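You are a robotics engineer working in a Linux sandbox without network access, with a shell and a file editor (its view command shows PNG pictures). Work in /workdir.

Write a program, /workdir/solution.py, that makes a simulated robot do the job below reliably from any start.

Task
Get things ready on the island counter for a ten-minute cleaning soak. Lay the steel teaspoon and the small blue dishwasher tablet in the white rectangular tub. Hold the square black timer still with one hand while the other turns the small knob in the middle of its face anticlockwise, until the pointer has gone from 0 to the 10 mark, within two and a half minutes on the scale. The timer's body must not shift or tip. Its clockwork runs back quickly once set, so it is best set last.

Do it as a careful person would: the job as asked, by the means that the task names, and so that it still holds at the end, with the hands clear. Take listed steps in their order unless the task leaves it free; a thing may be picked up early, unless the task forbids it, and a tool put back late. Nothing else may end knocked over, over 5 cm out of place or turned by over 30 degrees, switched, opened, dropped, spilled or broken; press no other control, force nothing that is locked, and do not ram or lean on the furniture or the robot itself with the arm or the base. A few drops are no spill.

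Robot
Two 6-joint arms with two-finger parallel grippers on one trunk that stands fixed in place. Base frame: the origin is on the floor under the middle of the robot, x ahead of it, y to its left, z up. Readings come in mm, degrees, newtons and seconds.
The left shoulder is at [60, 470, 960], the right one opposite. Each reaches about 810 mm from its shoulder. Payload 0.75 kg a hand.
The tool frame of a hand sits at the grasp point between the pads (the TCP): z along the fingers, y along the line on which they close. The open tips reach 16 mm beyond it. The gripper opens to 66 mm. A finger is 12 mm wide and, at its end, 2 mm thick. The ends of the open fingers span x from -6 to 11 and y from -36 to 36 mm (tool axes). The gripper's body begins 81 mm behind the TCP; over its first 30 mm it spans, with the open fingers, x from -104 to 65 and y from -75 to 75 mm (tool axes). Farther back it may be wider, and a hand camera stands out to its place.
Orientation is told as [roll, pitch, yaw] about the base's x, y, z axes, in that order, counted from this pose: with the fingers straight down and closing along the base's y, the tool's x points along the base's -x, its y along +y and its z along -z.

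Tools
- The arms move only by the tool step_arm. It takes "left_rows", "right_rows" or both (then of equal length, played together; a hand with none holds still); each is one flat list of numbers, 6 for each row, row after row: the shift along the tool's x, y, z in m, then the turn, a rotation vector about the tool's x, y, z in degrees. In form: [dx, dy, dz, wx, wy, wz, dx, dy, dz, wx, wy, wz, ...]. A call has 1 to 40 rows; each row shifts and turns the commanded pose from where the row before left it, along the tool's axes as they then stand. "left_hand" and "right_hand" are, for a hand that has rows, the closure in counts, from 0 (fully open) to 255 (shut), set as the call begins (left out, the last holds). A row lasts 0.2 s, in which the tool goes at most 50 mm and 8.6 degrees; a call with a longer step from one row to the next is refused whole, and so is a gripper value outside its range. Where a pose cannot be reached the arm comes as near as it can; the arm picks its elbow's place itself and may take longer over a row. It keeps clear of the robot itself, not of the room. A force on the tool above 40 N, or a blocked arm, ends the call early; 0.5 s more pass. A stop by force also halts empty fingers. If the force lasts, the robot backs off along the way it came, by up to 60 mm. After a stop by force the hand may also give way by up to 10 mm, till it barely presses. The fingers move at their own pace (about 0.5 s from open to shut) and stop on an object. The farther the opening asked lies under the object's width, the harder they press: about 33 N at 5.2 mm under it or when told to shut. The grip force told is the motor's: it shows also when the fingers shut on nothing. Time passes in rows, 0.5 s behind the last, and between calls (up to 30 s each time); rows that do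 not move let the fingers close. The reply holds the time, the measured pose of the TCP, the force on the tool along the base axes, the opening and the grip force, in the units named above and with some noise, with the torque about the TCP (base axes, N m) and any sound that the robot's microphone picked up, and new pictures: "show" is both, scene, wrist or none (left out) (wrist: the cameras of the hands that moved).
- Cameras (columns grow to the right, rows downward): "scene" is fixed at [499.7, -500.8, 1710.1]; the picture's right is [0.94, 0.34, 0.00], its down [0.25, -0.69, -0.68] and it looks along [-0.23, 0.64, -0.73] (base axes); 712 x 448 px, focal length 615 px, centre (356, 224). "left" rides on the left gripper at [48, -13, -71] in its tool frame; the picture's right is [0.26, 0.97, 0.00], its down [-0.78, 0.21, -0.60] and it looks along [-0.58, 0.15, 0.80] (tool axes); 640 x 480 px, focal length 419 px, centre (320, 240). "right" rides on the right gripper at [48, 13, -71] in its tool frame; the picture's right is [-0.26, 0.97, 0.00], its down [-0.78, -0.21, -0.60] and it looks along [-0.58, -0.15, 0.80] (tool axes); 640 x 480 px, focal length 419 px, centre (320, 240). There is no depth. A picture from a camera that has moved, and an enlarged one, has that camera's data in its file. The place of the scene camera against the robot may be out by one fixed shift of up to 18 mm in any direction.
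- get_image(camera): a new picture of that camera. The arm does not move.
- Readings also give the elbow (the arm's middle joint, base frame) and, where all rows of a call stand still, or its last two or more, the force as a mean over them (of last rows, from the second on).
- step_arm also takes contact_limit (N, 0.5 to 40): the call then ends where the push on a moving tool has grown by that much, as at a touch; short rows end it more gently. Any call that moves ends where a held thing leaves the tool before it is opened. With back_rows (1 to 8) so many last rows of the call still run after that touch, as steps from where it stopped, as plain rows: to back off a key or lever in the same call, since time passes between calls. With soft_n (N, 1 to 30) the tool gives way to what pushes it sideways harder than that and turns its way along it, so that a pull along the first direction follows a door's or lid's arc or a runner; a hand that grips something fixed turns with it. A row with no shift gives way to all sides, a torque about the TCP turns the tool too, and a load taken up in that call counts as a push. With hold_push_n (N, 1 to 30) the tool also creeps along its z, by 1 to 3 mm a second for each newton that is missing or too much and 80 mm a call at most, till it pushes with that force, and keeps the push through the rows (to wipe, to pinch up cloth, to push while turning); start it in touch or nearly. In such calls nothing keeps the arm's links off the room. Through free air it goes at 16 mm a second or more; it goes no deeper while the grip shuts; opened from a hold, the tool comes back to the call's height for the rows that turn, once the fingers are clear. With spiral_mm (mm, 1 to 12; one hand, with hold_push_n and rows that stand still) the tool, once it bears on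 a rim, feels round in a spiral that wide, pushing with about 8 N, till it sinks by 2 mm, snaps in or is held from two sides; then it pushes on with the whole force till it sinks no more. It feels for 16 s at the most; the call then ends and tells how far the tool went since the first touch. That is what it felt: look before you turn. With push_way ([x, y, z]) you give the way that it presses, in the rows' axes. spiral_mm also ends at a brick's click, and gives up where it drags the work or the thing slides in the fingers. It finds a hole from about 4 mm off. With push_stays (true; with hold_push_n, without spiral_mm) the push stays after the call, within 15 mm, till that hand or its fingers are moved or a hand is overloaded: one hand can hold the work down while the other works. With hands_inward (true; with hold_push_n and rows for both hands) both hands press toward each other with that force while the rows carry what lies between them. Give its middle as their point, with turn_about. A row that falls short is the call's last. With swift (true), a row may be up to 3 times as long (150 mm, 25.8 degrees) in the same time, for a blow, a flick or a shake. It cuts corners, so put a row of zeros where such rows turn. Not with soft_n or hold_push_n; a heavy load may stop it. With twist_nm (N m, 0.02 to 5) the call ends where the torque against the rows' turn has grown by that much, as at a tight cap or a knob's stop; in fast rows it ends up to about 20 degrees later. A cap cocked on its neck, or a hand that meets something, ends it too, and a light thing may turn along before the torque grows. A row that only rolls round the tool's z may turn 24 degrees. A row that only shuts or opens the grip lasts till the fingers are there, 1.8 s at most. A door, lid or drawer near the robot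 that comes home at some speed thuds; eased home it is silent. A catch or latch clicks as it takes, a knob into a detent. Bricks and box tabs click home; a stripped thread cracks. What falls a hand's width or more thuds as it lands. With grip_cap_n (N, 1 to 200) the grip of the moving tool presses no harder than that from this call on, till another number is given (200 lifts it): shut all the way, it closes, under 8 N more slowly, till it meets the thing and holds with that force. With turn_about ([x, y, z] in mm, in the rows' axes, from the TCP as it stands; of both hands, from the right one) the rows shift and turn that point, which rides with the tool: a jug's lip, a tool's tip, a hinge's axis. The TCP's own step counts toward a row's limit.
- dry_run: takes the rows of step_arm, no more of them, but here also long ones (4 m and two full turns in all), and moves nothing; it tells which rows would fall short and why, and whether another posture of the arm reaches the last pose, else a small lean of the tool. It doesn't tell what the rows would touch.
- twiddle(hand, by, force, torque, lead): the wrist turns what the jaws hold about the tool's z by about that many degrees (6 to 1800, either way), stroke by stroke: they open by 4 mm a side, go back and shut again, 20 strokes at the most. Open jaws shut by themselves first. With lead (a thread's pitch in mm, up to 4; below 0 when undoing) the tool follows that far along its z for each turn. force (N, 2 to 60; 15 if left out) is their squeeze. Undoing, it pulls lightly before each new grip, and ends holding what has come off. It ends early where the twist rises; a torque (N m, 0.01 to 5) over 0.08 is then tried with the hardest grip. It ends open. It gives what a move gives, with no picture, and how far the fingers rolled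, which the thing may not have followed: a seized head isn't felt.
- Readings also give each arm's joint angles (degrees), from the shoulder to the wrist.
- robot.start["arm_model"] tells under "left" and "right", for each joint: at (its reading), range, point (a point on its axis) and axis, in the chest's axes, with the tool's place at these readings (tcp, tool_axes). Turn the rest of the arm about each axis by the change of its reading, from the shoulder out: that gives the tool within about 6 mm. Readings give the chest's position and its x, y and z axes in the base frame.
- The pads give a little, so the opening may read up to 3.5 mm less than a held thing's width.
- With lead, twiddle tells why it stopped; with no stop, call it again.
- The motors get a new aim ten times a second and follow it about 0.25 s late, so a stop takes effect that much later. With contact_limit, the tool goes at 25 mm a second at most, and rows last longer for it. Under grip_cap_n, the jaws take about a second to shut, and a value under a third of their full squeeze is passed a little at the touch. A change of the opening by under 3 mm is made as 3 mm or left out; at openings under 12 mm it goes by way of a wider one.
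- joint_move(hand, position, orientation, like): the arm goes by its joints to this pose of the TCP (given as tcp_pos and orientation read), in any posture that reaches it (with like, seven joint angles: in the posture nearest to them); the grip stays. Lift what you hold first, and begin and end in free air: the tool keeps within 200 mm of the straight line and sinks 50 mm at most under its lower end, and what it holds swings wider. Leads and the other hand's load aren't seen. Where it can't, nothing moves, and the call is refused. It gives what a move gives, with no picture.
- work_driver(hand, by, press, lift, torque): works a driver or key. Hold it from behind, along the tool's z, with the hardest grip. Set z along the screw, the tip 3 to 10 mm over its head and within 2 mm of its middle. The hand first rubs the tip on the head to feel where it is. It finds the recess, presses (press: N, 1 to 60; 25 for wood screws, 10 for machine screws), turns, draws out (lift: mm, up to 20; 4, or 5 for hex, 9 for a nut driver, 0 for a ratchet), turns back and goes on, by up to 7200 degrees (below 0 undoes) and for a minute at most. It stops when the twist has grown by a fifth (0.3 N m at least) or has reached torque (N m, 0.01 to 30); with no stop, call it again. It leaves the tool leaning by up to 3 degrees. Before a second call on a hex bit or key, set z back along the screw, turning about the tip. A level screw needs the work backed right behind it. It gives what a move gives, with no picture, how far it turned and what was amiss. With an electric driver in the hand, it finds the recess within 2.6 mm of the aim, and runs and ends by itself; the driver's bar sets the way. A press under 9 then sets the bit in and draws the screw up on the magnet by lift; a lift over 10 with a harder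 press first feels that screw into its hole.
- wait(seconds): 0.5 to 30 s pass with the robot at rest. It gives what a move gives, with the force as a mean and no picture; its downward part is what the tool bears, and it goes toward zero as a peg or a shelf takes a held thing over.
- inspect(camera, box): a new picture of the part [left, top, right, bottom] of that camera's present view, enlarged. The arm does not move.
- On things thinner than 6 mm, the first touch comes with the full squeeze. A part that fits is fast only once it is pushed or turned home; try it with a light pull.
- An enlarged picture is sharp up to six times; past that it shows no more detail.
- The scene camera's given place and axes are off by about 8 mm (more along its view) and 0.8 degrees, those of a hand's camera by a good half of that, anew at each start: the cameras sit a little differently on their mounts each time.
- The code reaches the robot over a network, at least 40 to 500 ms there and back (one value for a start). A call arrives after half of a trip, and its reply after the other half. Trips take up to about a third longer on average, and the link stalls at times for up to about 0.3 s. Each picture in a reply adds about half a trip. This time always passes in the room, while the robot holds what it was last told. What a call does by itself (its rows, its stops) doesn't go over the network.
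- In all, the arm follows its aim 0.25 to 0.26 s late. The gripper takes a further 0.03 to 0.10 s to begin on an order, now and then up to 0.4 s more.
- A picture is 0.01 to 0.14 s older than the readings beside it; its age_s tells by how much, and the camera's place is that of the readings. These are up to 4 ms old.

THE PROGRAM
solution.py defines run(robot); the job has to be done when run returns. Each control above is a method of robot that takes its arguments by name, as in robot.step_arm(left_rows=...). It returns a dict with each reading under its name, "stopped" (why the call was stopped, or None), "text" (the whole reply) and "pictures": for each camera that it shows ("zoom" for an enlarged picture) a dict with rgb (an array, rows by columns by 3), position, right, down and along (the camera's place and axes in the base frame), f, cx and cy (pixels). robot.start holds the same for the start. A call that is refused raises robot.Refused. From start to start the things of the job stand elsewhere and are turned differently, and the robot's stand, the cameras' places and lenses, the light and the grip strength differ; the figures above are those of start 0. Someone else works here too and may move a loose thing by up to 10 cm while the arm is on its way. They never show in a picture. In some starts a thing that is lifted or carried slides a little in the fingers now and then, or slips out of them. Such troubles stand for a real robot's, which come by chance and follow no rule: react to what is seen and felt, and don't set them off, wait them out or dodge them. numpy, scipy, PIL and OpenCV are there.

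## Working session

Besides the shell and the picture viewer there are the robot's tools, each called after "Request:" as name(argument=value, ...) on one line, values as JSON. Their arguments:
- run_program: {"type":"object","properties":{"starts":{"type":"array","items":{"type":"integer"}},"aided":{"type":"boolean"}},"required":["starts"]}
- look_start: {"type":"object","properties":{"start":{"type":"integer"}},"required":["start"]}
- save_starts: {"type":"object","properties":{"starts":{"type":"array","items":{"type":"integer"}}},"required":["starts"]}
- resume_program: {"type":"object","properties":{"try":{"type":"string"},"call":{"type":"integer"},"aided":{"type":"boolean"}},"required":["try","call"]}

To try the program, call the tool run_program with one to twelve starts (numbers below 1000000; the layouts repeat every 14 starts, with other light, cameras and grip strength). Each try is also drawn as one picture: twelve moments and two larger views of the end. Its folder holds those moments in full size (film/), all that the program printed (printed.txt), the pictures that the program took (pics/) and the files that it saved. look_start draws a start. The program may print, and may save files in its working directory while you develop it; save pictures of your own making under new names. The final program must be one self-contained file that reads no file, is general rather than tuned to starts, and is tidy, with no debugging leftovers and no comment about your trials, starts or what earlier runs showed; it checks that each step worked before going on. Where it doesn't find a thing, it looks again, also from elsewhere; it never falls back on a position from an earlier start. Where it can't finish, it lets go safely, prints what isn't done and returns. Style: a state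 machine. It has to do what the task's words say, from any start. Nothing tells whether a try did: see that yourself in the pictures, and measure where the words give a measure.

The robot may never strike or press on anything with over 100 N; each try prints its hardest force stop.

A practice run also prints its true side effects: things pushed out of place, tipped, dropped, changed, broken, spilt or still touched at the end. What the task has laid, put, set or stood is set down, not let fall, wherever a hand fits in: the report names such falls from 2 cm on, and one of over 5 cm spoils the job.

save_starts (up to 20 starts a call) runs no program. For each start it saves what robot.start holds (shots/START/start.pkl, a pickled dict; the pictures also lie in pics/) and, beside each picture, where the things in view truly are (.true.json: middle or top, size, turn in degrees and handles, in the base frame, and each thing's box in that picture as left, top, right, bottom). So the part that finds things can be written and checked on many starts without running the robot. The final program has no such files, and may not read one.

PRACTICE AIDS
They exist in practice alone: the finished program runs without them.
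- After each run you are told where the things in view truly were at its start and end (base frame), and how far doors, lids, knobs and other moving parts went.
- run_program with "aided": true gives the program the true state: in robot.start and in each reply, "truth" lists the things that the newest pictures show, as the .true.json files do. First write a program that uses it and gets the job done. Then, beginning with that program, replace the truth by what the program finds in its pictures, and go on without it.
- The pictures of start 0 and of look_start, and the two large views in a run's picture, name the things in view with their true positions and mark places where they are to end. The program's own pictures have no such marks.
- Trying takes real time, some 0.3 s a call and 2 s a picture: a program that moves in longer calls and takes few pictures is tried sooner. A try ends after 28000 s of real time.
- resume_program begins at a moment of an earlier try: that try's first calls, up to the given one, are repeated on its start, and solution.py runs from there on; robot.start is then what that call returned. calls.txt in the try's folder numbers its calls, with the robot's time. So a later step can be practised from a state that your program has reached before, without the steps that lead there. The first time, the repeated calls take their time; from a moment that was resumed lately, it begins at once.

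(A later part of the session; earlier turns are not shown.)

View /workdir/my/all_scene.png

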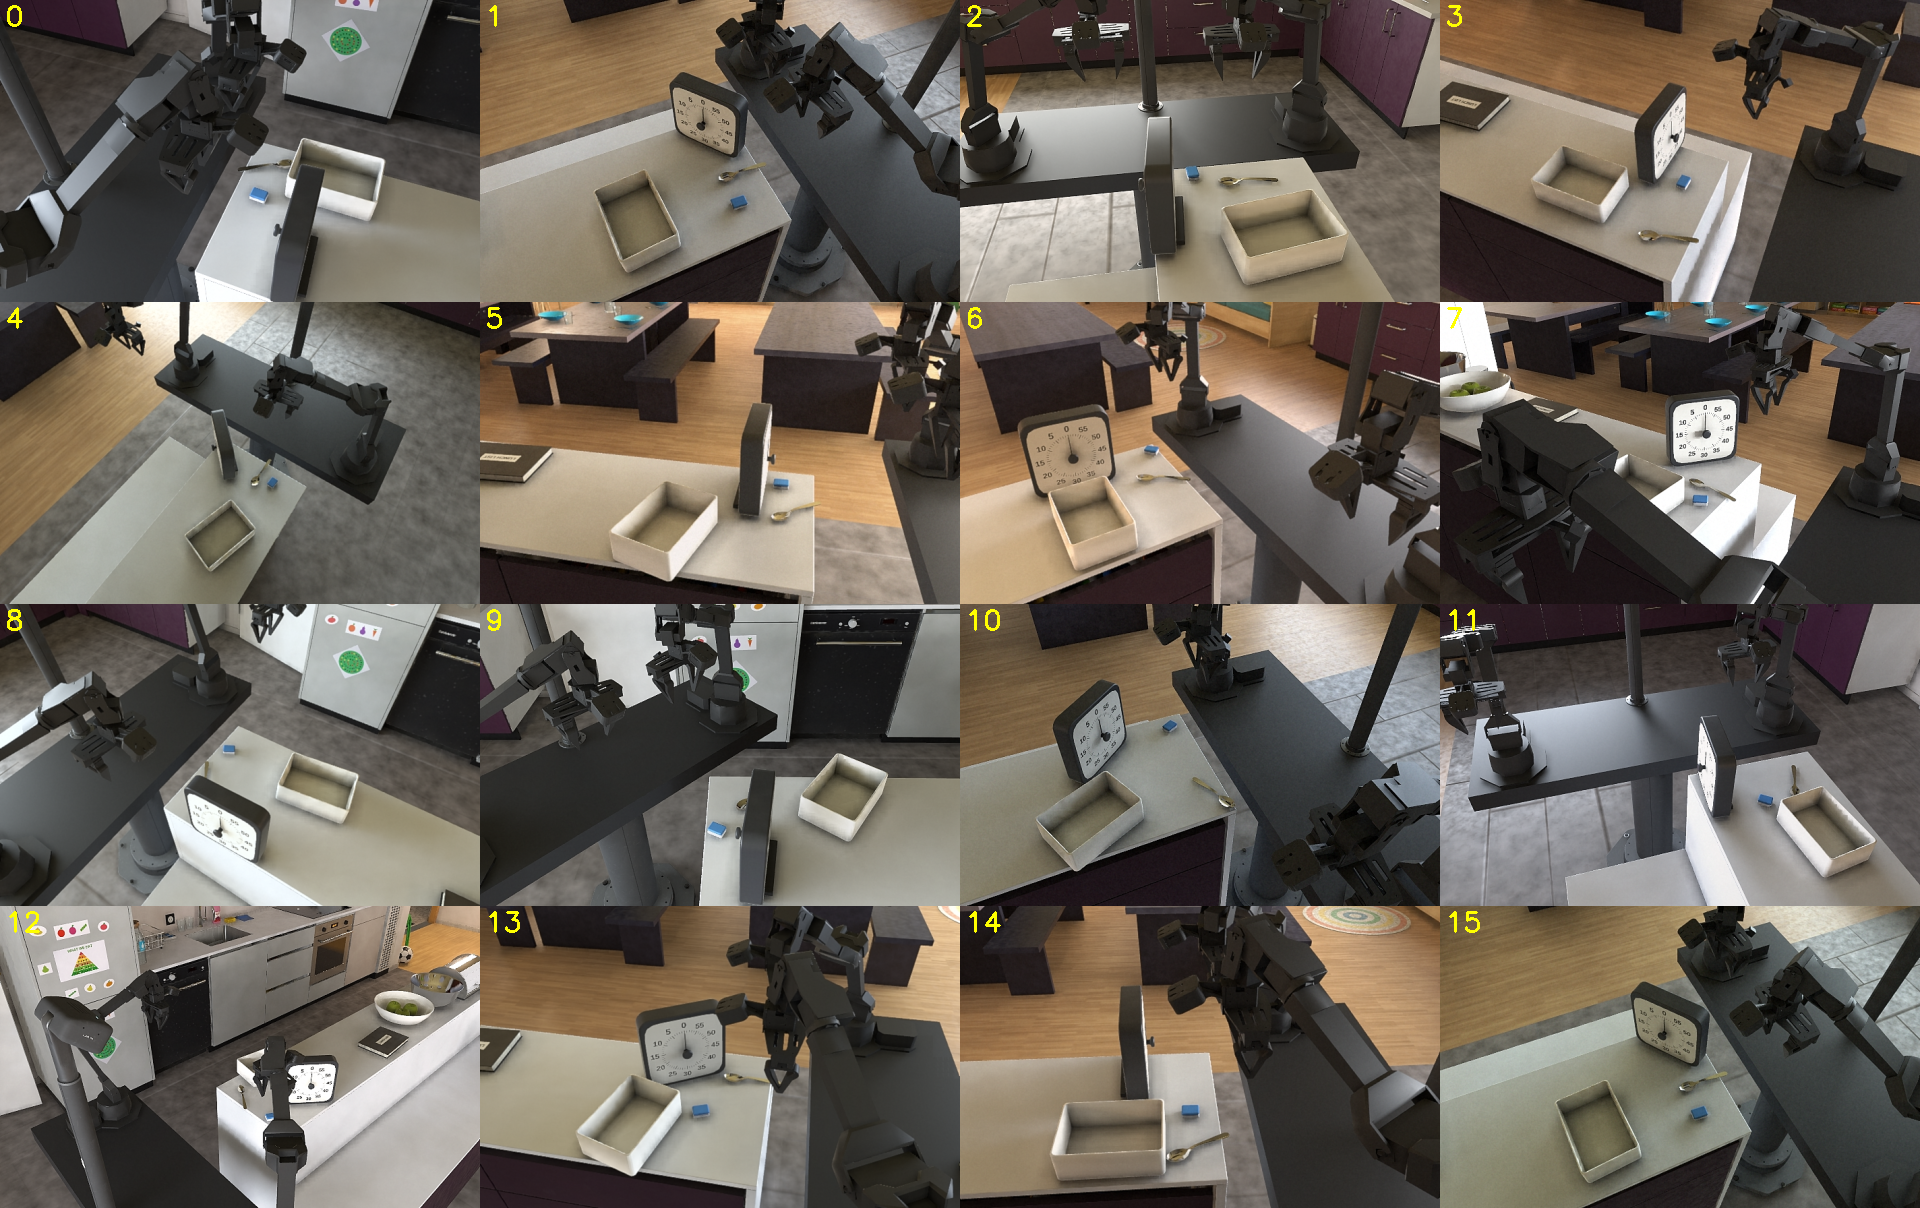

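View /workdir/my/all_left.png

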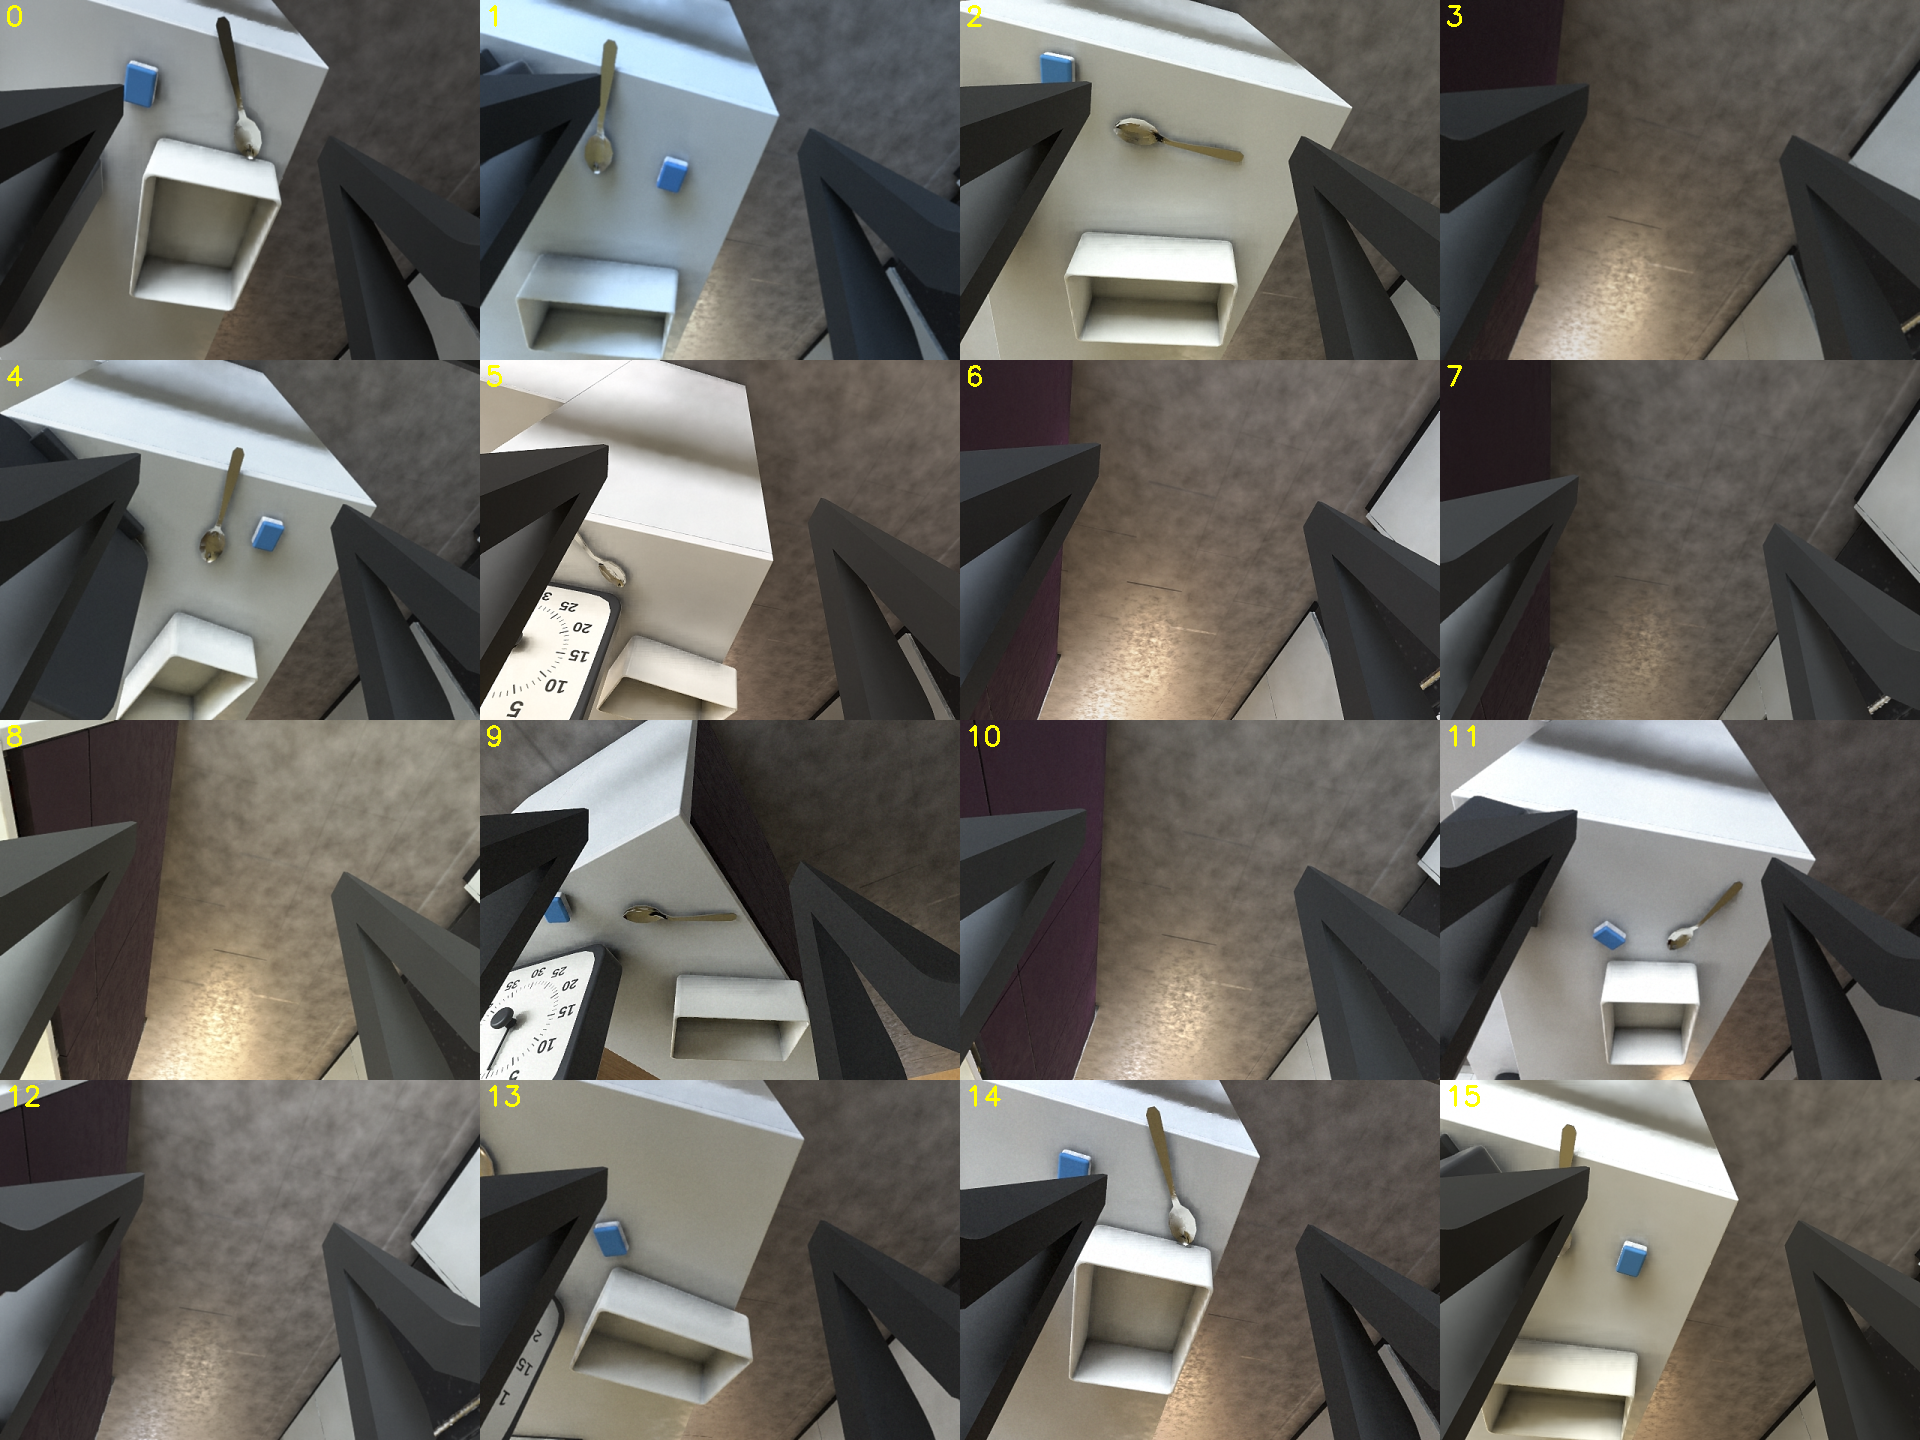

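View /workdir/my/all_right.png

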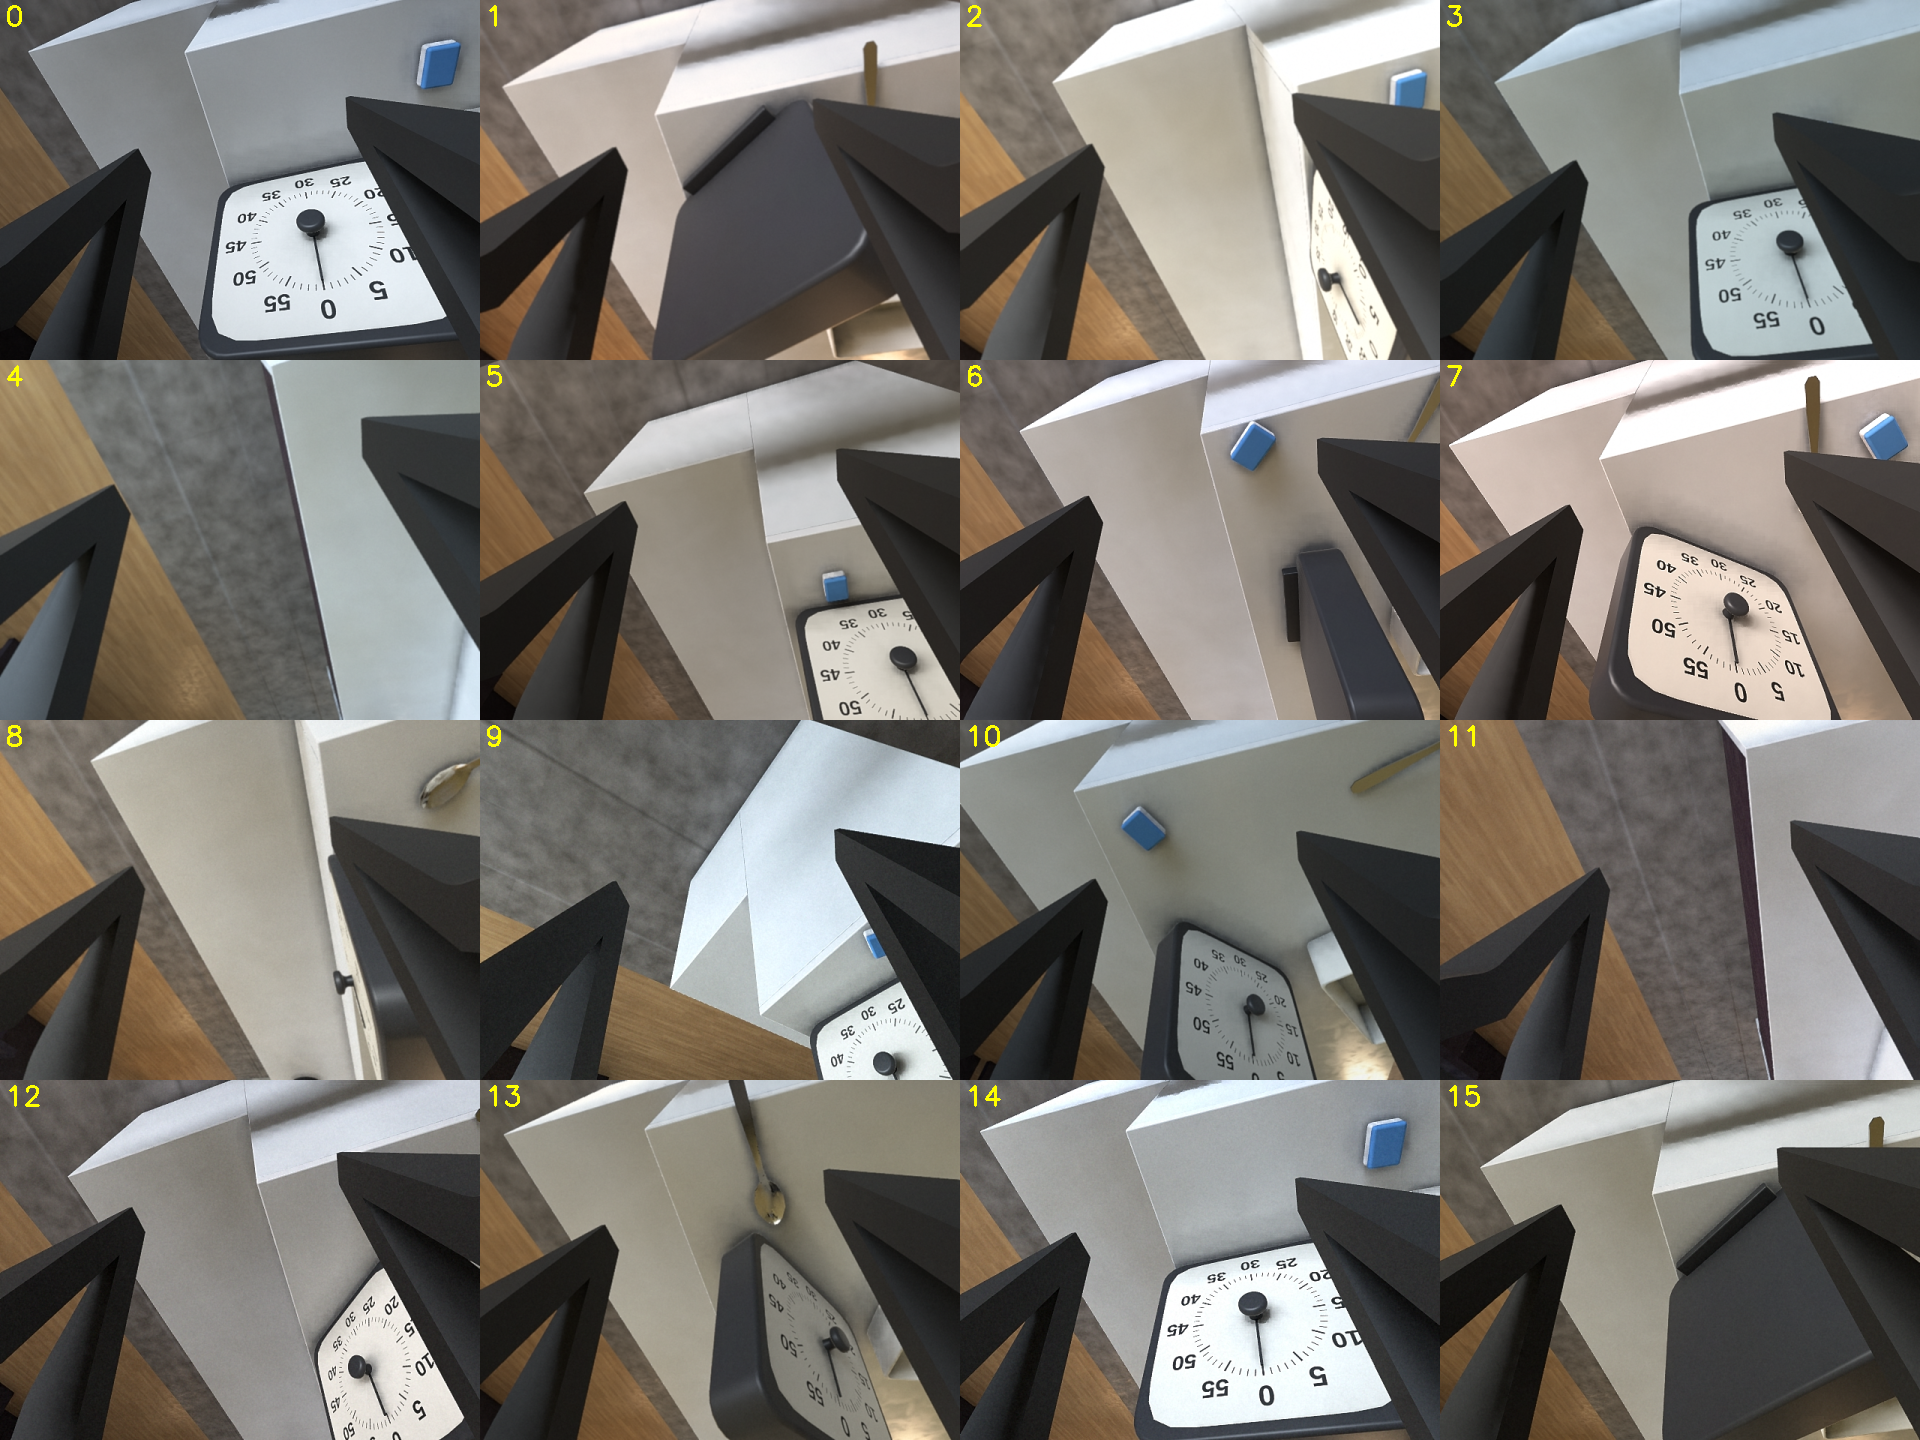

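```bash
cd /workdir; python3 -c "
import pickle,json,numpy as np
for i in range(20):
    s=pickle.load(open(f'shots/{i}/start.pkl','rb'))
    T={}
    for c in ['scene','left','right']:
        for t in json.load(open(f'shots/{i}/pics/000_{c}.true.json'))['things']: T[t['name']]=t
    print(i,'L',s['left_tcp_pos'],'R',s['right_tcp_pos'],s['chest position'],s['pictures']['scene']['position'],s['pictures']['scene']['f'],s['pictures']['left']['f'],s['pictures']['right']['f'])
    for n,t in T.items():
        if n=='white spoon tub': continue
        print('    ',n,t.get('centre'),t.get('size'),t.get('yaw'),t.get('foot_top_z'),t.get('axis',''),t.get('pivot',''),t.get('handles',''),t.get('now',''))
"
```

```text
0 L [273.1, 99.4, 1169.0] R [269.2, -108.3, 1169.7] [0.1, 0.0, 960.0] [ 499.7 -500.8 1710.1] 615.4 418.8 418.8
     teaspoon [331.0, 124.0, 956.0] [137.0, 27.0, 12.0] 27.0 [949.0, 963.0]    
     dishwasher tablet [343.0, 34.0, 958.0] [36.0, 26.0, 16.0] -3.0 [950.0, 966.0]    
     visual timer [465.0, -91.0, 1048.0] [196.0, 62.0, 196.0] -87.0 [950.0, 1146.0]    
     timer dial [421.0, -94.0, 1048.0] None None None [-1.0, -0.06, 0.0] [434.0, -93.0, 1048.0] [[418.0, -94.0, 1048.0]] 0.0
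     spoon tub [490.0, 120.0, 984.0] [190.0, 130.0, 68.0] 0.0 [950.0, 1018.0]    
1 L [271.7, 101.6, 1169.0] R [274.3, -95.3, 1169.6] [0.0, 0.1, 960.0] [ 645.   474.4 1739.5] 531.9 418.8 418.8
     teaspoon [380.0, 30.0, 955.0] [137.0, 27.0, 12.0] 0.0 [947.0, 963.0]    
     dishwasher tablet [431.0, 110.0, 958.0] [36.0, 26.0, 16.0] -5.0 [950.0, 966.0]    
     visual timer [410.0, -105.0, 1048.0] [196.0, 62.0, 196.0] 126.0 [950.0, 1146.0]    
     timer dial [446.0, -79.0, 1048.0] None None None [0.81, 0.58, 0.0] [435.0, -87.0, 1048.0] [[449.0, -78.0, 1048.0]] 0.0
     spoon tub [666.0, 64.0, 984.0] [190.0, 130.0, 68.0] 94.0 [950.0, 1018.0]    
2 L [308.3, 174.4, 1169.9] R [265.1, -118.3, 1169.5] [-0.1, 0.1, 960.0] [1122.4  -17.1 1530.5] 615.4 418.8 418.8
     teaspoon [410.0, 192.0, 956.0] [137.0, 27.0, 12.0] -93.0 [950.0, 962.0]    
     dishwasher tablet [369.0, 71.0, 958.0] [36.0, 26.0, 16.0] 2.0 [950.0, 966.0]    
     visual timer [510.0, 3.0, 1048.0] [196.0, 62.0, 196.0] -5.0 [950.0, 1146.0]    
     timer dial [506.0, -41.0, 1048.0] None None None [-0.09, -1.0, 0.0] [507.0, -28.0, 1048.0] [[506.0, -44.0, 1048.0]] 0.0
     spoon tub [609.0, 200.0, 984.0] [190.0, 130.0, 68.0] 98.0 [950.0, 1018.0]    
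3 L [300.7, 470.4, 1168.2] R [283.2, -213.2, 1170.3] [0.0, -0.0, 959.8] [ 158.2  539.7 1762.4] 615.4 418.8 418.8
     teaspoon [384.0, 56.0, 956.0] [137.0, 27.0, 12.0] 18.0 [949.0, 963.0]    
     dishwasher tablet [415.0, -105.0, 958.0] [36.0, 26.0, 16.0] -92.0 [950.0, 966.0]    
     visual timer [506.0, -160.0, 1048.0] [196.0, 62.0, 196.0] -92.0 [950.0, 1146.0]    
     timer dial [462.0, -159.0, 1048.0] None None None [-1.0, 0.03, 0.0] [475.0, -159.0, 1048.0] [[459.0, -159.0, 1048.0]] 0.0
4 L [256.8, 134.9, 1170.1] R [300.5, -470.4, 1158.2] [-0.1, 0.1, 959.9] [ 791.8  347.  1890.3] 399.6 418.8 418.8
     teaspoon [380.0, 180.0, 955.0] [137.0, 27.0, 12.0] 0.0 [947.0, 963.0]    
     dishwasher tablet [396.0, 237.0, 958.0] [36.0, 26.0, 16.0] -3.0 [950.0, 966.0]    
     visual timer [403.0, 36.0, 1048.0] [196.0, 62.0, 196.0] 47.0 [950.0, 1146.0]    
     timer dial [435.0, 5.0, 1048.0] None None None [0.73, -0.68, 0.0] [426.0, 14.0, 1048.0] [[438.0, 3.0, 1048.0]] 0.0
     spoon tub [658.0, 195.0, 984.0] [190.0, 130.0, 68.0] 163.0 [950.0, 1018.0]    
5 L [253.3, 142.2, 1169.6] R [266.9, -113.7, 1169.7] [-0.1, 0.2, 960.0] [ 487.7  792.8 1516.6] 615.4 418.8 418.8
     teaspoon [472.0, 29.0, 956.0] [137.0, 27.0, 12.0] 42.0 [949.0, 963.0]    
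     dishwasher tablet [513.0, -61.0, 958.0] [36.0, 26.0, 16.0] -179.0 [950.0, 966.0]    
     visual timer [581.0, -20.0, 1048.0] [196.0, 62.0, 196.0] -90.0 [950.0, 1146.0]    
     timer dial [537.0, -20.0, 1048.0] None None None [-1.0, 0.0, 0.0] [550.0, -20.0, 1048.0] [[534.0, -20.0, 1048.0]] 0.0
6 L [300.3, 469.9, 1166.6] R [291.2, -201.8, 1170.5] [-0.1, 0.1, 960.0] [ 747.7  740.3 1572.8] 615.4 418.8 418.8
     teaspoon [383.0, -53.0, 956.0] [137.0, 27.0, 12.0] -30.0 [949.0, 962.0]    
     dishwasher tablet [356.0, -186.0, 958.0] [36.0, 26.0, 16.0] -45.0 [950.0, 966.0]    
     visual timer [579.0, -151.0, 1048.0] [196.0, 62.0, 196.0] 176.0 [950.0, 1146.0]    
     timer dial [582.0, -107.0, 1048.0] None None None [0.06, 1.0, 0.0] [581.0, -120.0, 1048.0] [[582.0, -104.0, 1048.0]] 0.0
     spoon tub [595.0, 45.0, 984.0] [190.0, 130.0, 68.0] -90.0 [950.0, 1018.0]    
7 L [300.2, 470.2, 1166.0] R [297.3, -192.8, 1169.8] [0.1, -0.0, 960.2] [ -30.5  676.1 1526.3] 615.4 418.8 418.8
     teaspoon [382.0, -83.0, 955.0] [137.0, 27.0, 12.0] -2.0 [947.0, 963.0]    
     dishwasher tablet [379.0, -22.0, 958.0] [36.0, 26.0, 16.0] -151.0 [950.0, 966.0]    
     visual timer [494.0, -211.0, 1048.0] [196.0, 62.0, 196.0] -130.0 [950.0, 1146.0]    
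     timer dial [461.0, -182.0, 1048.0] None None None [-0.76, 0.65, 0.0] [471.0, -191.0, 1048.0] [[458.0, -180.0, 1048.0]] 0.0
     spoon tub [514.0, 46.0, 984.0] [190.0, 130.0, 68.0] -5.0 [950.0, 1018.0]    
8 L [300.5, 470.4, 1166.2] R [306.3, -177.5, 1169.4] [-0.1, -0.0, 959.9] [ 750.1 -398.5 1706.1] 481.8 418.8 418.8
     teaspoon [376.0, 9.0, 956.0] [137.0, 27.0, 12.0] -57.0 [950.0, 962.0]    
     dishwasher tablet [372.0, 138.0, 958.0] [36.0, 26.0, 16.0] 31.0 [950.0, 966.0]    
     visual timer [535.0, -103.0, 1048.0] [196.0, 62.0, 196.0] 2.0 [950.0, 1146.0]    
     timer dial [536.0, -147.0, 1048.0] None None None [0.03, -1.0, 0.0] [536.0, -134.0, 1048.0] [[536.0, -150.0, 1048.0]] 0.0
9 L [259.1, 131.4, 1170.1] R [268.7, -108.8, 1169.0] [-0.0, 0.1, 959.9] [ 943.8 -368.9 1678.5] 615.4 418.8 418.8
     teaspoon [470.0, 162.0, 956.0] [137.0, 27.0, 12.0] -79.0 [950.0, 962.0]    
     dishwasher tablet [493.0, 19.0, 958.0] [36.0, 26.0, 16.0] -161.0 [950.0, 966.0]    
     visual timer [622.0, 21.0, 1048.0] [196.0, 62.0, 196.0] -53.0 [950.0, 1146.0]    
     timer dial [586.0, -5.0, 1048.0] None None None [-0.8, -0.6, 0.0] [597.0, 3.0, 1048.0] [[584.0, -7.0, 1048.0]] 0.0
     spoon tub [636.0, 287.0, 984.0] [190.0, 130.0, 68.0] -81.0 [950.0, 1018.0]    
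10 L [300.4, 470.4, 1165.0] R [267.1, -114.0, 1168.9] [-0.0, 0.0, 960.0] [ 610.2  657.7 1734.8] 611.5 418.8 418.8
     teaspoon [316.0, 84.0, 956.0] [137.0, 27.0, 12.0] 113.0 [950.0, 962.0]    
     dishwasher tablet [333.0, -176.0, 958.0] [36.0, 26.0, 16.0] -151.0 [950.0, 966.0]    
     visual timer [547.0, -136.0, 1048.0] [196.0, 62.0, 196.0] -139.0 [950.0, 1146.0]    
     timer dial [518.0, -103.0, 1048.0] None None None [-0.66, 0.75, 0.0] [527.0, -113.0, 1048.0] [[516.0, -101.0, 1048.0]] 0.0
     spoon tub [602.0, 73.0, 984.0] [190.0, 130.0, 68.0] -156.0 [950.0, 1018.0]    
     muffin cup [410.0, 54.0, 801.0] [68.0, 59.0, 33.0] -180.0 [784.0, 817.0]    
11 L [285.1, 210.9, 1170.6] R [300.3, -470.3, 1158.0] [0.1, -0.1, 959.9] [1191.3 -266.9 1737.8] 615.4 418.8 418.8
     teaspoon [492.0, 294.0, 956.0] [137.0, 27.0, 12.0] -27.0 [950.0, 962.0]    
     dishwasher tablet [542.0, 181.0, 958.0] [36.0, 26.0, 16.0] -128.0 [950.0, 966.0]    
     visual timer [472.0, 69.0, 1048.0] [196.0, 62.0, 196.0] -7.0 [950.0, 1146.0]    
     timer dial [467.0, 25.0, 1048.0] None None None [-0.12, -0.99, 0.0] [469.0, 38.0, 1048.0] [[467.0, 22.0, 1048.0]] 0.0
     spoon tub [686.0, 257.0, 984.0] [190.0, 130.0, 68.0] -173.0 [950.0, 1018.0]    
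12 L [300.8, 469.6, 1167.3] R [308.1, -175.6, 1170.3] [-0.2, 0.1, 960.1] [-437.6 -823.9 1991.8] 615.4 418.8 418.8
     teaspoon [420.0, 78.0, 956.0] [137.0, 27.0, 12.0] 56.0 [950.0, 962.0]    
     dishwasher tablet [416.0, -78.0, 958.0] [36.0, 26.0, 16.0] -29.0 [950.0, 966.0]    
     visual timer [600.0, -92.0, 1048.0] [196.0, 62.0, 196.0] -37.0 [950.0, 1146.0]    
     timer dial [573.0, -128.0, 1048.0] None None None [-0.61, -0.79, 0.0] [581.0, -117.0, 1048.0] [[571.0, -130.0, 1048.0]] 0.0
13 L [266.5, 114.8, 1169.6] R [275.7, -92.2, 1169.7] [0.1, 0.0, 960.0] [ 265.2  630.4 1647.7] 615.4 418.8 418.8
     teaspoon [331.0, -88.0, 955.0] [137.0, 27.0, 12.0] 5.0 [947.0, 963.0]    
     dishwasher tablet [431.0, 38.0, 958.0] [36.0, 26.0, 16.0] 21.0 [950.0, 966.0]    
     visual timer [499.0, -86.0, 1048.0] [196.0, 62.0, 196.0] -151.0 [950.0, 1146.0]    
     timer dial [478.0, -47.0, 1048.0] None None None [-0.48, 0.87, 0.0] [484.0, -59.0, 1048.0] [[476.0, -44.0, 1048.0]] 0.0
     spoon tub [560.0, 115.0, 984.0] [190.0, 130.0, 68.0] -106.0 [950.0, 1018.0]    
     muffin cup [510.0, 103.0, 801.0] [68.0, 59.0, 33.0] -180.0 [784.0, 817.0]    
14 L [259.7, 130.3, 1169.5] R [273.6, -97.0, 1169.8] [-0.0, -0.0, 960.0] [ 370.8  640.6 1565.6] 607.5 418.8 418.8
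     teaspoon [331.0, 124.0, 956.0] [137.0, 27.0, 12.0] 27.0 [949.0, 963.0]    
     dishwasher tablet [343.0, 34.0, 958.0] [36.0, 26.0, 16.0] -3.0 [950.0, 966.0]    
     visual timer [465.0, -91.0, 1048.0] [196.0, 62.0, 196.0] -87.0 [950.0, 1146.0]    
     timer dial [421.0, -94.0, 1048.0] None None None [-1.0, -0.06, 0.0] [434.0, -93.0, 1048.0] [[418.0, -94.0, 1048.0]] 0.0
     spoon tub [490.0, 120.0, 984.0] [190.0, 130.0, 68.0] 0.0 [950.0, 1018.0]    
     muffin cup [510.0, 103.0, 801.0] [68.0, 59.0, 33.0] -180.0 [784.0, 817.0]    
15 L [267.9, 111.4, 1169.6] R [258.7, -132.3, 1169.5] [0.0, -0.1, 959.9] [ 620.1  458.1 1760.2] 542.4 418.8 418.8
     teaspoon [380.0, 30.0, 955.0] [137.0, 27.0, 12.0] 0.0 [947.0, 963.0]    
     dishwasher tablet [431.0, 110.0, 958.0] [36.0, 26.0, 16.0] -5.0 [950.0, 966.0]    
     visual timer [410.0, -105.0, 1048.0] [196.0, 62.0, 196.0] 126.0 [950.0, 1146.0]    
     timer dial [446.0, -79.0, 1048.0] None None None [0.81, 0.58, 0.0] [435.0, -87.0, 1048.0] [[449.0, -78.0, 1048.0]] 0.0
     spoon tub [666.0, 64.0, 984.0] [190.0, 130.0, 68.0] 94.0 [950.0, 1018.0]    
16 L [304.5, 180.7, 1169.9] R [265.2, -117.2, 1169.3] [0.1, -0.2, 960.0] [ 380.3 -633.2 1573.4] 615.4 418.8 418.8
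     teaspoon [410.0, 192.0, 956.0] [137.0, 27.0, 12.0] -93.0 [950.0, 962.0]    
     dishwasher tablet [369.0, 71.0, 958.0] [36.0, 26.0, 16.0] 2.0 [950.0, 966.0]    
     visual timer [510.0, 3.0, 1048.0] [196.0, 62.0, 196.0] -5.0 [950.0, 1146.0]    
     timer dial [506.0, -41.0, 1048.0] None None None [-0.09, -1.0, 0.0] [507.0, -28.0, 1048.0] [[506.0, -44.0, 1048.0]] 0.0
     spoon tub [609.0, 200.0, 984.0] [190.0, 130.0, 68.0] 98.0 [950.0, 1018.0]    
17 L [300.7, 470.2, 1167.8] R [291.1, -202.2, 1170.2] [-0.1, -0.1, 960.0] [ 307.4  668.4 1707. ] 615.4 418.8 418.8
     teaspoon [384.0, 56.0, 956.0] [137.0, 27.0, 12.0] 18.0 [949.0, 963.0]    
     dishwasher tablet [415.0, -105.0, 958.0] [36.0, 26.0, 16.0] -92.0 [950.0, 966.0]    
     visual timer [506.0, -160.0, 1048.0] [196.0, 62.0, 196.0] -92.0 [950.0, 1146.0]    
     timer dial [462.0, -159.0, 1048.0] None None None [-1.0, 0.03, 0.0] [475.0, -159.0, 1048.0] [[459.0, -159.0, 1048.0]] 0.0
18 L [254.6, 138.7, 1170.3] R [300.5, -470.1, 1158.2] [0.0, 0.2, 960.1] [1250.3 -257.6 1606.2] 615.4 418.8 418.8
     teaspoon [380.0, 180.0, 955.0] [137.0, 27.0, 12.0] 0.0 [947.0, 963.0]    
     dishwasher tablet [396.0, 237.0, 958.0] [36.0, 26.0, 16.0] -3.0 [950.0, 966.0]    
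     visual timer [403.0, 36.0, 1048.0] [196.0, 62.0, 196.0] 47.0 [950.0, 1146.0]    
     timer dial [435.0, 5.0, 1048.0] None None None [0.73, -0.68, 0.0] [426.0, 14.0, 1048.0] [[438.0, 3.0, 1048.0]] 0.0
     spoon tub [658.0, 195.0, 984.0] [190.0, 130.0, 68.0] 163.0 [950.0, 1018.0]    
19 L [254.4, 139.6, 1169.9] R [300.7, -470.2, 1158.1] [-0.0, 0.1, 959.9] [ 357.3  636.9 2162.4] 615.4 418.8 418.8
     teaspoon [472.0, 29.0, 956.0] [137.0, 27.0, 12.0] 42.0 [949.0, 963.0]    
     dishwasher tablet [513.0, -61.0, 958.0] [36.0, 26.0, 16.0] -179.0 [950.0, 966.0]    
     visual timer [581.0, -20.0, 1048.0] [196.0, 62.0, 196.0] -90.0 [950.0, 1146.0]    
     timer dial [537.0, -20.0, 1048.0] None None None [-1.0, 0.0, 0.0] [550.0, -20.0, 1048.0] [[534.0, -20.0, 1048.0]] 0.0
```

```bash
mkdir -p /workdir/dev && cd /workdir/dev && cat > base.py <<'EOF'
import time, pickle, math
import numpy as np, cv2
from scipy.spatial.transform import Rotation as Rot
np.set_printoptions(precision=1, suppress=True, linewidth=200)
R0 = np.diag([-1.0, 1.0, -1.0])
SIDE = {'left': 1.0, 'right': -1.0}
L1, L2, L3, BEND = 305.85, 300.0, 199.8, 11.227
LO = np.array([-175, -104, 2, -175, -105, -175.]); HI = np.array([175, 70, 178, 175, 126, 175.])
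def rx(a): a=math.radians(a); c,s=math.cos(a),math.sin(a); return np.array([[1,0,0],[0,c,-s],[0,s,c]])
def ry(a): a=math.radians(a); c,s=math.cos(a),math.sin(a); return np.array([[c,0,s],[0,1,0],[-s,0,c]])
def rz(a): a=math.radians(a); c,s=math.cos(a),math.sin(a); return np.array([[c,-s,0],[s,c,0],[0,0,1]])
def from_rpy(o): return rz(o[2])@ry(o[1])@rx(o[0])@R0
def to_rpy(R): return Rot.from_matrix(R@R0.T).as_euler('xyz', degrees=True)
def rotvec(R): return Rot.from_matrix(R).as_rotvec(degrees=True)
def expm(w): return Rot.from_rotvec(w, degrees=True).as_matrix()
def shoulder(h): return np.array([60.0, 470.0*SIDE[h], 960.0])
def fk(h, q, full=False):
    s = SIDE[h]
    A = rz(-s*q[0])
    e = shoulder(h) + A@ry(q[1]+BEND)@np.array([0,0,L1])
    B = A@ry(q[1]+q[2])
    w = e + B[:,2]*L2
    R = B@rz(-s*q[3])@ry(q[4])@rz(-s*q[5])
    p = w + R[:,2]*L3
    return (p,R,e,w) if full else (p,R)
def ik(h, p, R):
    s = SIDE[h]
    w = np.asarray(p,float) - R[:,2]*L3 - shoulder(h)
    d = np.linalg.norm(w); r = math.hypot(w[0], w[1])
    c = (d*d-L1*L1-L2*L2)/(2*L1*L2)
    if abs(c) > 1: return []
    el = math.acos(c)
    up = math.atan2(r, w[2]) - math.atan2(L2*math.sin(el), L1+L2*math.cos(el))
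    q0 = -s*math.degrees(math.atan2(w[1], w[0])); q1 = math.degrees(up)-BEND; q2 = math.degrees(el)+BEND
    M = (rz(-s*q0)@ry(q1+q2)).T@R
    out=[]
    for sg in (1,-1):
        b = sg*math.degrees(math.acos(max(-1,min(1,M[2,2]))))
        a = math.degrees(math.atan2(sg*M[1,2], sg*M[0,2])); g = math.degrees(math.atan2(sg*M[2,1], -sg*M[2,0]))
        q = np.array([q0,q1,q2,-s*a,b,-s*g])
        if np.all(q>=LO) and np.all(q<=HI): out.append(q)
    return out
def joints(r,h): return np.delete(np.array(r[h+'_joint angles'],float),2)
def pose(r,h): return np.array(r[h+'_tcp_pos'],float), from_rpy(r[h+'_orientation'])
def tool(zdir, xhint):
    z=np.array(zdir,float); z/=np.linalg.norm(z); x=np.array(xhint,float); x-=z*(x@z); x/=np.linalg.norm(x)
    return np.column_stack([x,np.cross(z,x),z])

class Dev:
    def __init__(s, robot):
        s.r=robot; s.last=robot.start; s.log=[]
        s.cmd={h:pose(s.last,h) for h in SIDE}
        s.q={h:joints(s.last,h) for h in SIDE}
        s.rec('start',robot.start)
    def rec(s,tag,r):
        s.log.append((tag,{h:(s.cmd[h][0].copy(),s.cmd[h][1].copy()) for h in SIDE},r))
        if 'left_tcp_pos' in r: s.last=r
    def save(s):
        pickle.dump(s.log,open('log.pkl','wb'))
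    def rows(s,h,poses):
        out=[]; p,R=s.cmd[h]
        for p2,R2 in poses:
            out+=list(R.T@(p2-p)/1000)+list(rotvec(R.T@R2)); p,R=p2,R2
        s.cmd[h]=(p,R)
        return [float(v) for v in out]
    def play(s,paths,tag='',**kw):
        n=max(len(v) for v in paths.values())
        paths={h:v+[v[-1]]*(n-len(v)) for h,v in paths.items()}
        for i in range(0,n,40):
            k=dict(kw)
            if i+40<n: k.pop('show',None)
            r=s.r.step_arm(**{h+'_rows':s.rows(h,v[i:i+40]) for h,v in paths.items()},**k)
            s.rec(tag,r)
            if r['stopped']: print('STOPPED',tag,r['stopped']); break
        for h in paths: s.report(h,tag)
        return r
    def report(s,h,tag):
        p,R=pose(s.last,h); q=joints(s.last,h)
        qc=ik(h,*s.cmd[h]); qc=min(qc,key=lambda v:np.abs(v-q).max()) if qc else q*np.nan
        print(f"{s.last['time_s']:6.1f} {tag:10s} {h[0]} p",p,'err',p-s.cmd[h][0],rotvec(R@s.cmd[h][1].T),'q',q,'dq',q-qc,'F',s.last[h+'_ft_force'],'op',s.last[h+'_opening'])
    def line(s,h,p,R=None,step=30,turn=7):
        p0,Ra=s.cmd[h]; R=Ra if R is None else R; p=np.array(p,float)
        w=rotvec(Ra.T@R); n=max(1,int(math.ceil(max(np.linalg.norm(p-p0)/step,np.linalg.norm(w)/turn))))
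        return [(p0+(p-p0)*k/n,Ra@expm(w*k/n)) for k in range(1,n+1)]
    def jline(s,h,q,step=35,turn=8):
        q=np.array(q,float); qa=joints(s.last,h); c=ik(h,*s.cmd[h])
        if c: qa=min(c,key=lambda v:np.abs(v-qa).max())
        for n in range(1,200):
            ps=[s.cmd[h]]+[fk(h,qa+(q-qa)*k/n) for k in range(1,n+1)]
            if np.abs(q-qa).max()/n<10 and all(np.linalg.norm(a[0]-b[0])<step and np.linalg.norm(rotvec(a[1].T@b[1]))<turn for a,b in zip(ps,ps[1:])): return ps[1:]
    def img(s,cam,tag=''):
        r=s.r.get_image(camera=cam); s.rec(tag,r); return r['pictures'][cam]
    def zoom(s,cam,box,tag=''):
        r=s.r.inspect(camera=cam,box=[int(v) for v in box]); s.rec(tag,r); return r['pictures']['zoom']
def project(c,P):
    d=np.asarray(P,float)-c['position']
    z=d@c['along']
    return np.stack([c['cx']+c['f']*(d@c['right'])/z,c['cy']+c['f']*(d@c['down'])/z],-1)
EOF
cat > t.py <<'EOF'
from base import *
for i in (0,3,4):
    s=pickle.load(open(f'../shots/{i}/start.pkl','rb'))
    for h in SIDE:
        q=joints(s,h); p,R=fk(h,q); print(p-pose(s,h)[0],rotvec(R@pose(s,h)[1].T),q,ik(h,*pose(s,h)))
EOF
python3 t.py
cat > e1.py <<'EOF'
def run(robot):
    d=Dev(robot)
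    try:
        for k in range(2):
            d.play({h:[d.cmd[h]]*2 for h in SIDE},'still')
        print(d.last['text'])
        d.play({h:d.jline(h,[45,5,35,0,110,0]) for h in SIDE},'up')
        d.play({h:[d.cmd[h]]*3 for h in SIDE},'still')
        d.play({'right':d.jline('right',[0,0,40,0,110,0])},'park')
        sc=robot.start['pictures']['scene']
        for k,q in enumerate([[50,5,55,0,60,0],[50,5,55,0,60,90],[50,5,55,0,60,170],[50,5,55,0,60,-90]]):
            d.play({'left':d.jline('left',q)},'pose')
            d.play({'left':[d.cmd['left']]*2},'still',show='both')
        print(d.last['text'])
        for g in (60,128,200,255,0):
            d.play({'left':[d.cmd['left']]*4},'grip%d'%g,left_hand=g,show='wrist')
        r=robot.inspect(camera='left',box=[200,100,400,250]); print(r.keys(), r['text']); d.rec('z',r)
        print({k:(v if k!='rgb' else v.shape) for k,v in r['pictures']['zoom'].items()})
        r=robot.dry_run(left_rows=[0,0,0.5,0,0,0]); print(r)
    finally:
        d.save()
EOF
cat base.py e1.py > ../solution.py
```

```text
[ 0.  -0.1 -0.4] [0.1 0.1 0. ] [ 60.1  23.7  34.6   0.  122.5  60.1] [array([ 60.1,  23.6,  34.7,  -0. , 122.4,  60.1])]
[-0.2  0.3  0.1] [0.1 0.  0.1] [ 60.   20.2  40.1   0.  120.3  59.8] [array([ 60. ,  20.2,  40.1,  -0. , 120.3,  59.8])]
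[-0.2 -0.1 -0.1] [-0.  0.  0.] [  0.  -18.6  88.2  -0.1 110.8  -0.2] [array([ -0. , -18.6,  88.1,  -0.1, 110.8,  -0.2])]
[-0.  -0.   0.1] [ 0.  0. -0.] [ 49.    0.7  67.6   0.  112.2  48.9] [array([ 49. ,   0.7,  67.6,  -0. , 112.2,  48.9])]
[0.1 0.1 0. ] [-0. -0.  0.] [ 59.6  11.7  53.   -0.1 115.8  59.5] [array([ 59.6,  11.7,  53. ,  -0.1, 115.8,  59.5])]
[0.2 0.1 0.1] [ 0.  0. -0.] [  0.  -19.2  90.7  -0.1 108.9  -0.2] [array([ -0. , -19.2,  90.8,  -0.1, 108.9,  -0.2])]
```

Request:
run_program(starts=[4], aided=true)

```text
start 4: the program ran to its end; ended at 37 s after 20 calls; force stops 0; side effects: none; picture: runs/002_start4/film.png
truly, at the start (base frame, mm): teaspoon middle [380.0, 180.0, 955.0], turned 0.0 degrees; white spoon tub top [658.0, 195.0, 954.0], turned 163.0 degrees; dishwasher tablet middle [396.0, 237.0, 958.0], turned -3.0 degrees; visual timer middle [403.0, 36.0, 1048.0], turned 47.0 degrees; timer dial middle [435.0, 5.0, 1048.0], turned to 0.0 degrees (shut 0.0, open 330.0); spoon tub middle [658.0, 195.0, 984.0], turned 163.0 degrees
truly, at the end (base frame, mm): teaspoon middle [380.0, 180.0, 955.0], turned 0.0 degrees; white spoon tub top [658.0, 195.0, 954.0], turned 163.0 degrees; dishwasher tablet middle [396.0, 237.0, 958.0], turned -3.0 degrees; visual timer middle [403.0, 36.0, 1048.0], turned 47.0 degrees; timer dial middle [435.0, 5.0, 1048.0], turned to 0.0 degrees (shut 0.0, open 330.0); spoon tub middle [658.0, 195.0, 984.0], turned 163.0 degrees
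truly, parts that move: timer dial turns from 0 (shut) to 330 (open) degrees: 0 at the start, 0 to 0 on the way, 0 at the end
.2] err [ 2.8 -3.5 -8.6] [ 0.8  0.9 -0.1] q [ 50.    5.9  55.    0.2  60.4 -90.1] dq [-0.   0.9  0.   0.2  0.4 -0.1] F [-1.4, -0.3, -5.9] op 50.0
  31.2 grip128    l p [ 396.2   69.1 1293.9] err [ 3.  -3.9 -9.9] [ 0.8  0.8 -0. ] q [ 49.9   5.8  55.3   0.1  60.  -90.1] dq [-0.1  0.8  0.3  0.1 -0.  -0.1] F [1.9, -3.7, -2.5] op 33.1
  32.9 grip200    l p [ 395.6   70.3 1295.7] err [ 2.4 -2.7 -8.1] [ 0.9  0.8 -0.1] q [ 49.9   5.8  54.9   0.1  60.5 -90.1] dq [-0.1  0.8 -0.1  0.1  0.5 -0.1] F [-4.3, 3.3, -9.3] op 14.0
  34.5 grip255    l p [ 396.4   69.4 1295.4] err [ 3.2 -3.6 -8.4] [ 0.6  0.7 -0.1] q [ 49.9   5.8  55.2   0.2  60.  -90.1] dq [-0.1  0.8  0.2  0.2 -0.  -0.1] F [10.6, -12.7, 14.6] op 0.0
  36.4 grip0      l p [ 396.3   69.6 1295.6] err [ 3.1 -3.4 -8.2] [ 0.6  0.7 -0.1] q [ 49.9   5.7  55.2   0.2  60.  -90.1] dq [-0.1  0.7  0.2  0.2 -0.  -0.1] F [4.2, -5.6, 1.8] op 65.5
dict_keys(['stopped', 'text', '3.20 times; it has an f, cx and cy of its own', 'truth', 'pictures']) 3.20 times; it has an f, cx and cy of its own
{'position': array([ 390.6,  152.1, 1320.7]), 'right': array([ 0.5, -0.2,  0.8]), 'down': array([-0.9, -0.2,  0.5]), 'along': array([ 0. , -1. , -0.3]), 'f': 1340.1, 'cx': 384.0, 'cy': 448.0, 'age_s': 0.036, 'rgb': (480, 640, 3)}
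{'stopped': None, 'text': 'left hand would fall short: row 1 (row 1: the arm is stretched; short by 338.0 mm and 0.0 degrees; no clear posture reaches the last pose from here)', 'left hand would fall short': 'row 1 (row 1: the arm is stretched; short by 338.0 mm and 0.0 degrees; no clear posture reaches the last pose from here)', 'truth': [{'name': 'teaspoon', 'centre': [380.0, 180.0, 955.0], 'size': [137.0, 27.0, 12.0], 'yaw': 0.0, 'tilt': 2, 'foot_top_z': [947.0, 963.0]}, {'name': 'white spoon tub', 'top': [658.0, 195.0, 954.0], 'size': [182.0, 122.0], 'yaw': 163.0}, {'name': 'dishwasher tablet', 'centre': [396.0, 237.0, 958.0], 'size': [36.0, 26.0, 16.0], 'yaw': -3.0, 'tilt': 0, 'foot_top_z': [950.0, 966.0]}, {'name': 'visual timer', 'centre': [403.0, 36.0, 1048.0], 'size': [196.0, 62.0, 196.0], 'yaw': 47.0, 'tilt': 0, 'foot_top_z': [950.0, 1146.0]}, {'name': 'timer dial', 'centre': [435.0, 5.0, 1048.0], 'handles': [[438.0, 3.0, 1048.0]], 'moves': 'turns', 'axis': [0.73, -0.68, 0.0], 'pivot': [426.0, 14.0, 1048.0], 'now': 0.0, 'shut_open': [0.0, 330.0]}, {'name': 'spoon tub', 'centre': [658.0, 195.0, 984.0], 'size': [190.0, 130.0, 68.0], 'yaw': 163.0, 'tilt': 0, 'foot_top_z': [950.0, 1018.0]}], 'pictures': {}}
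```

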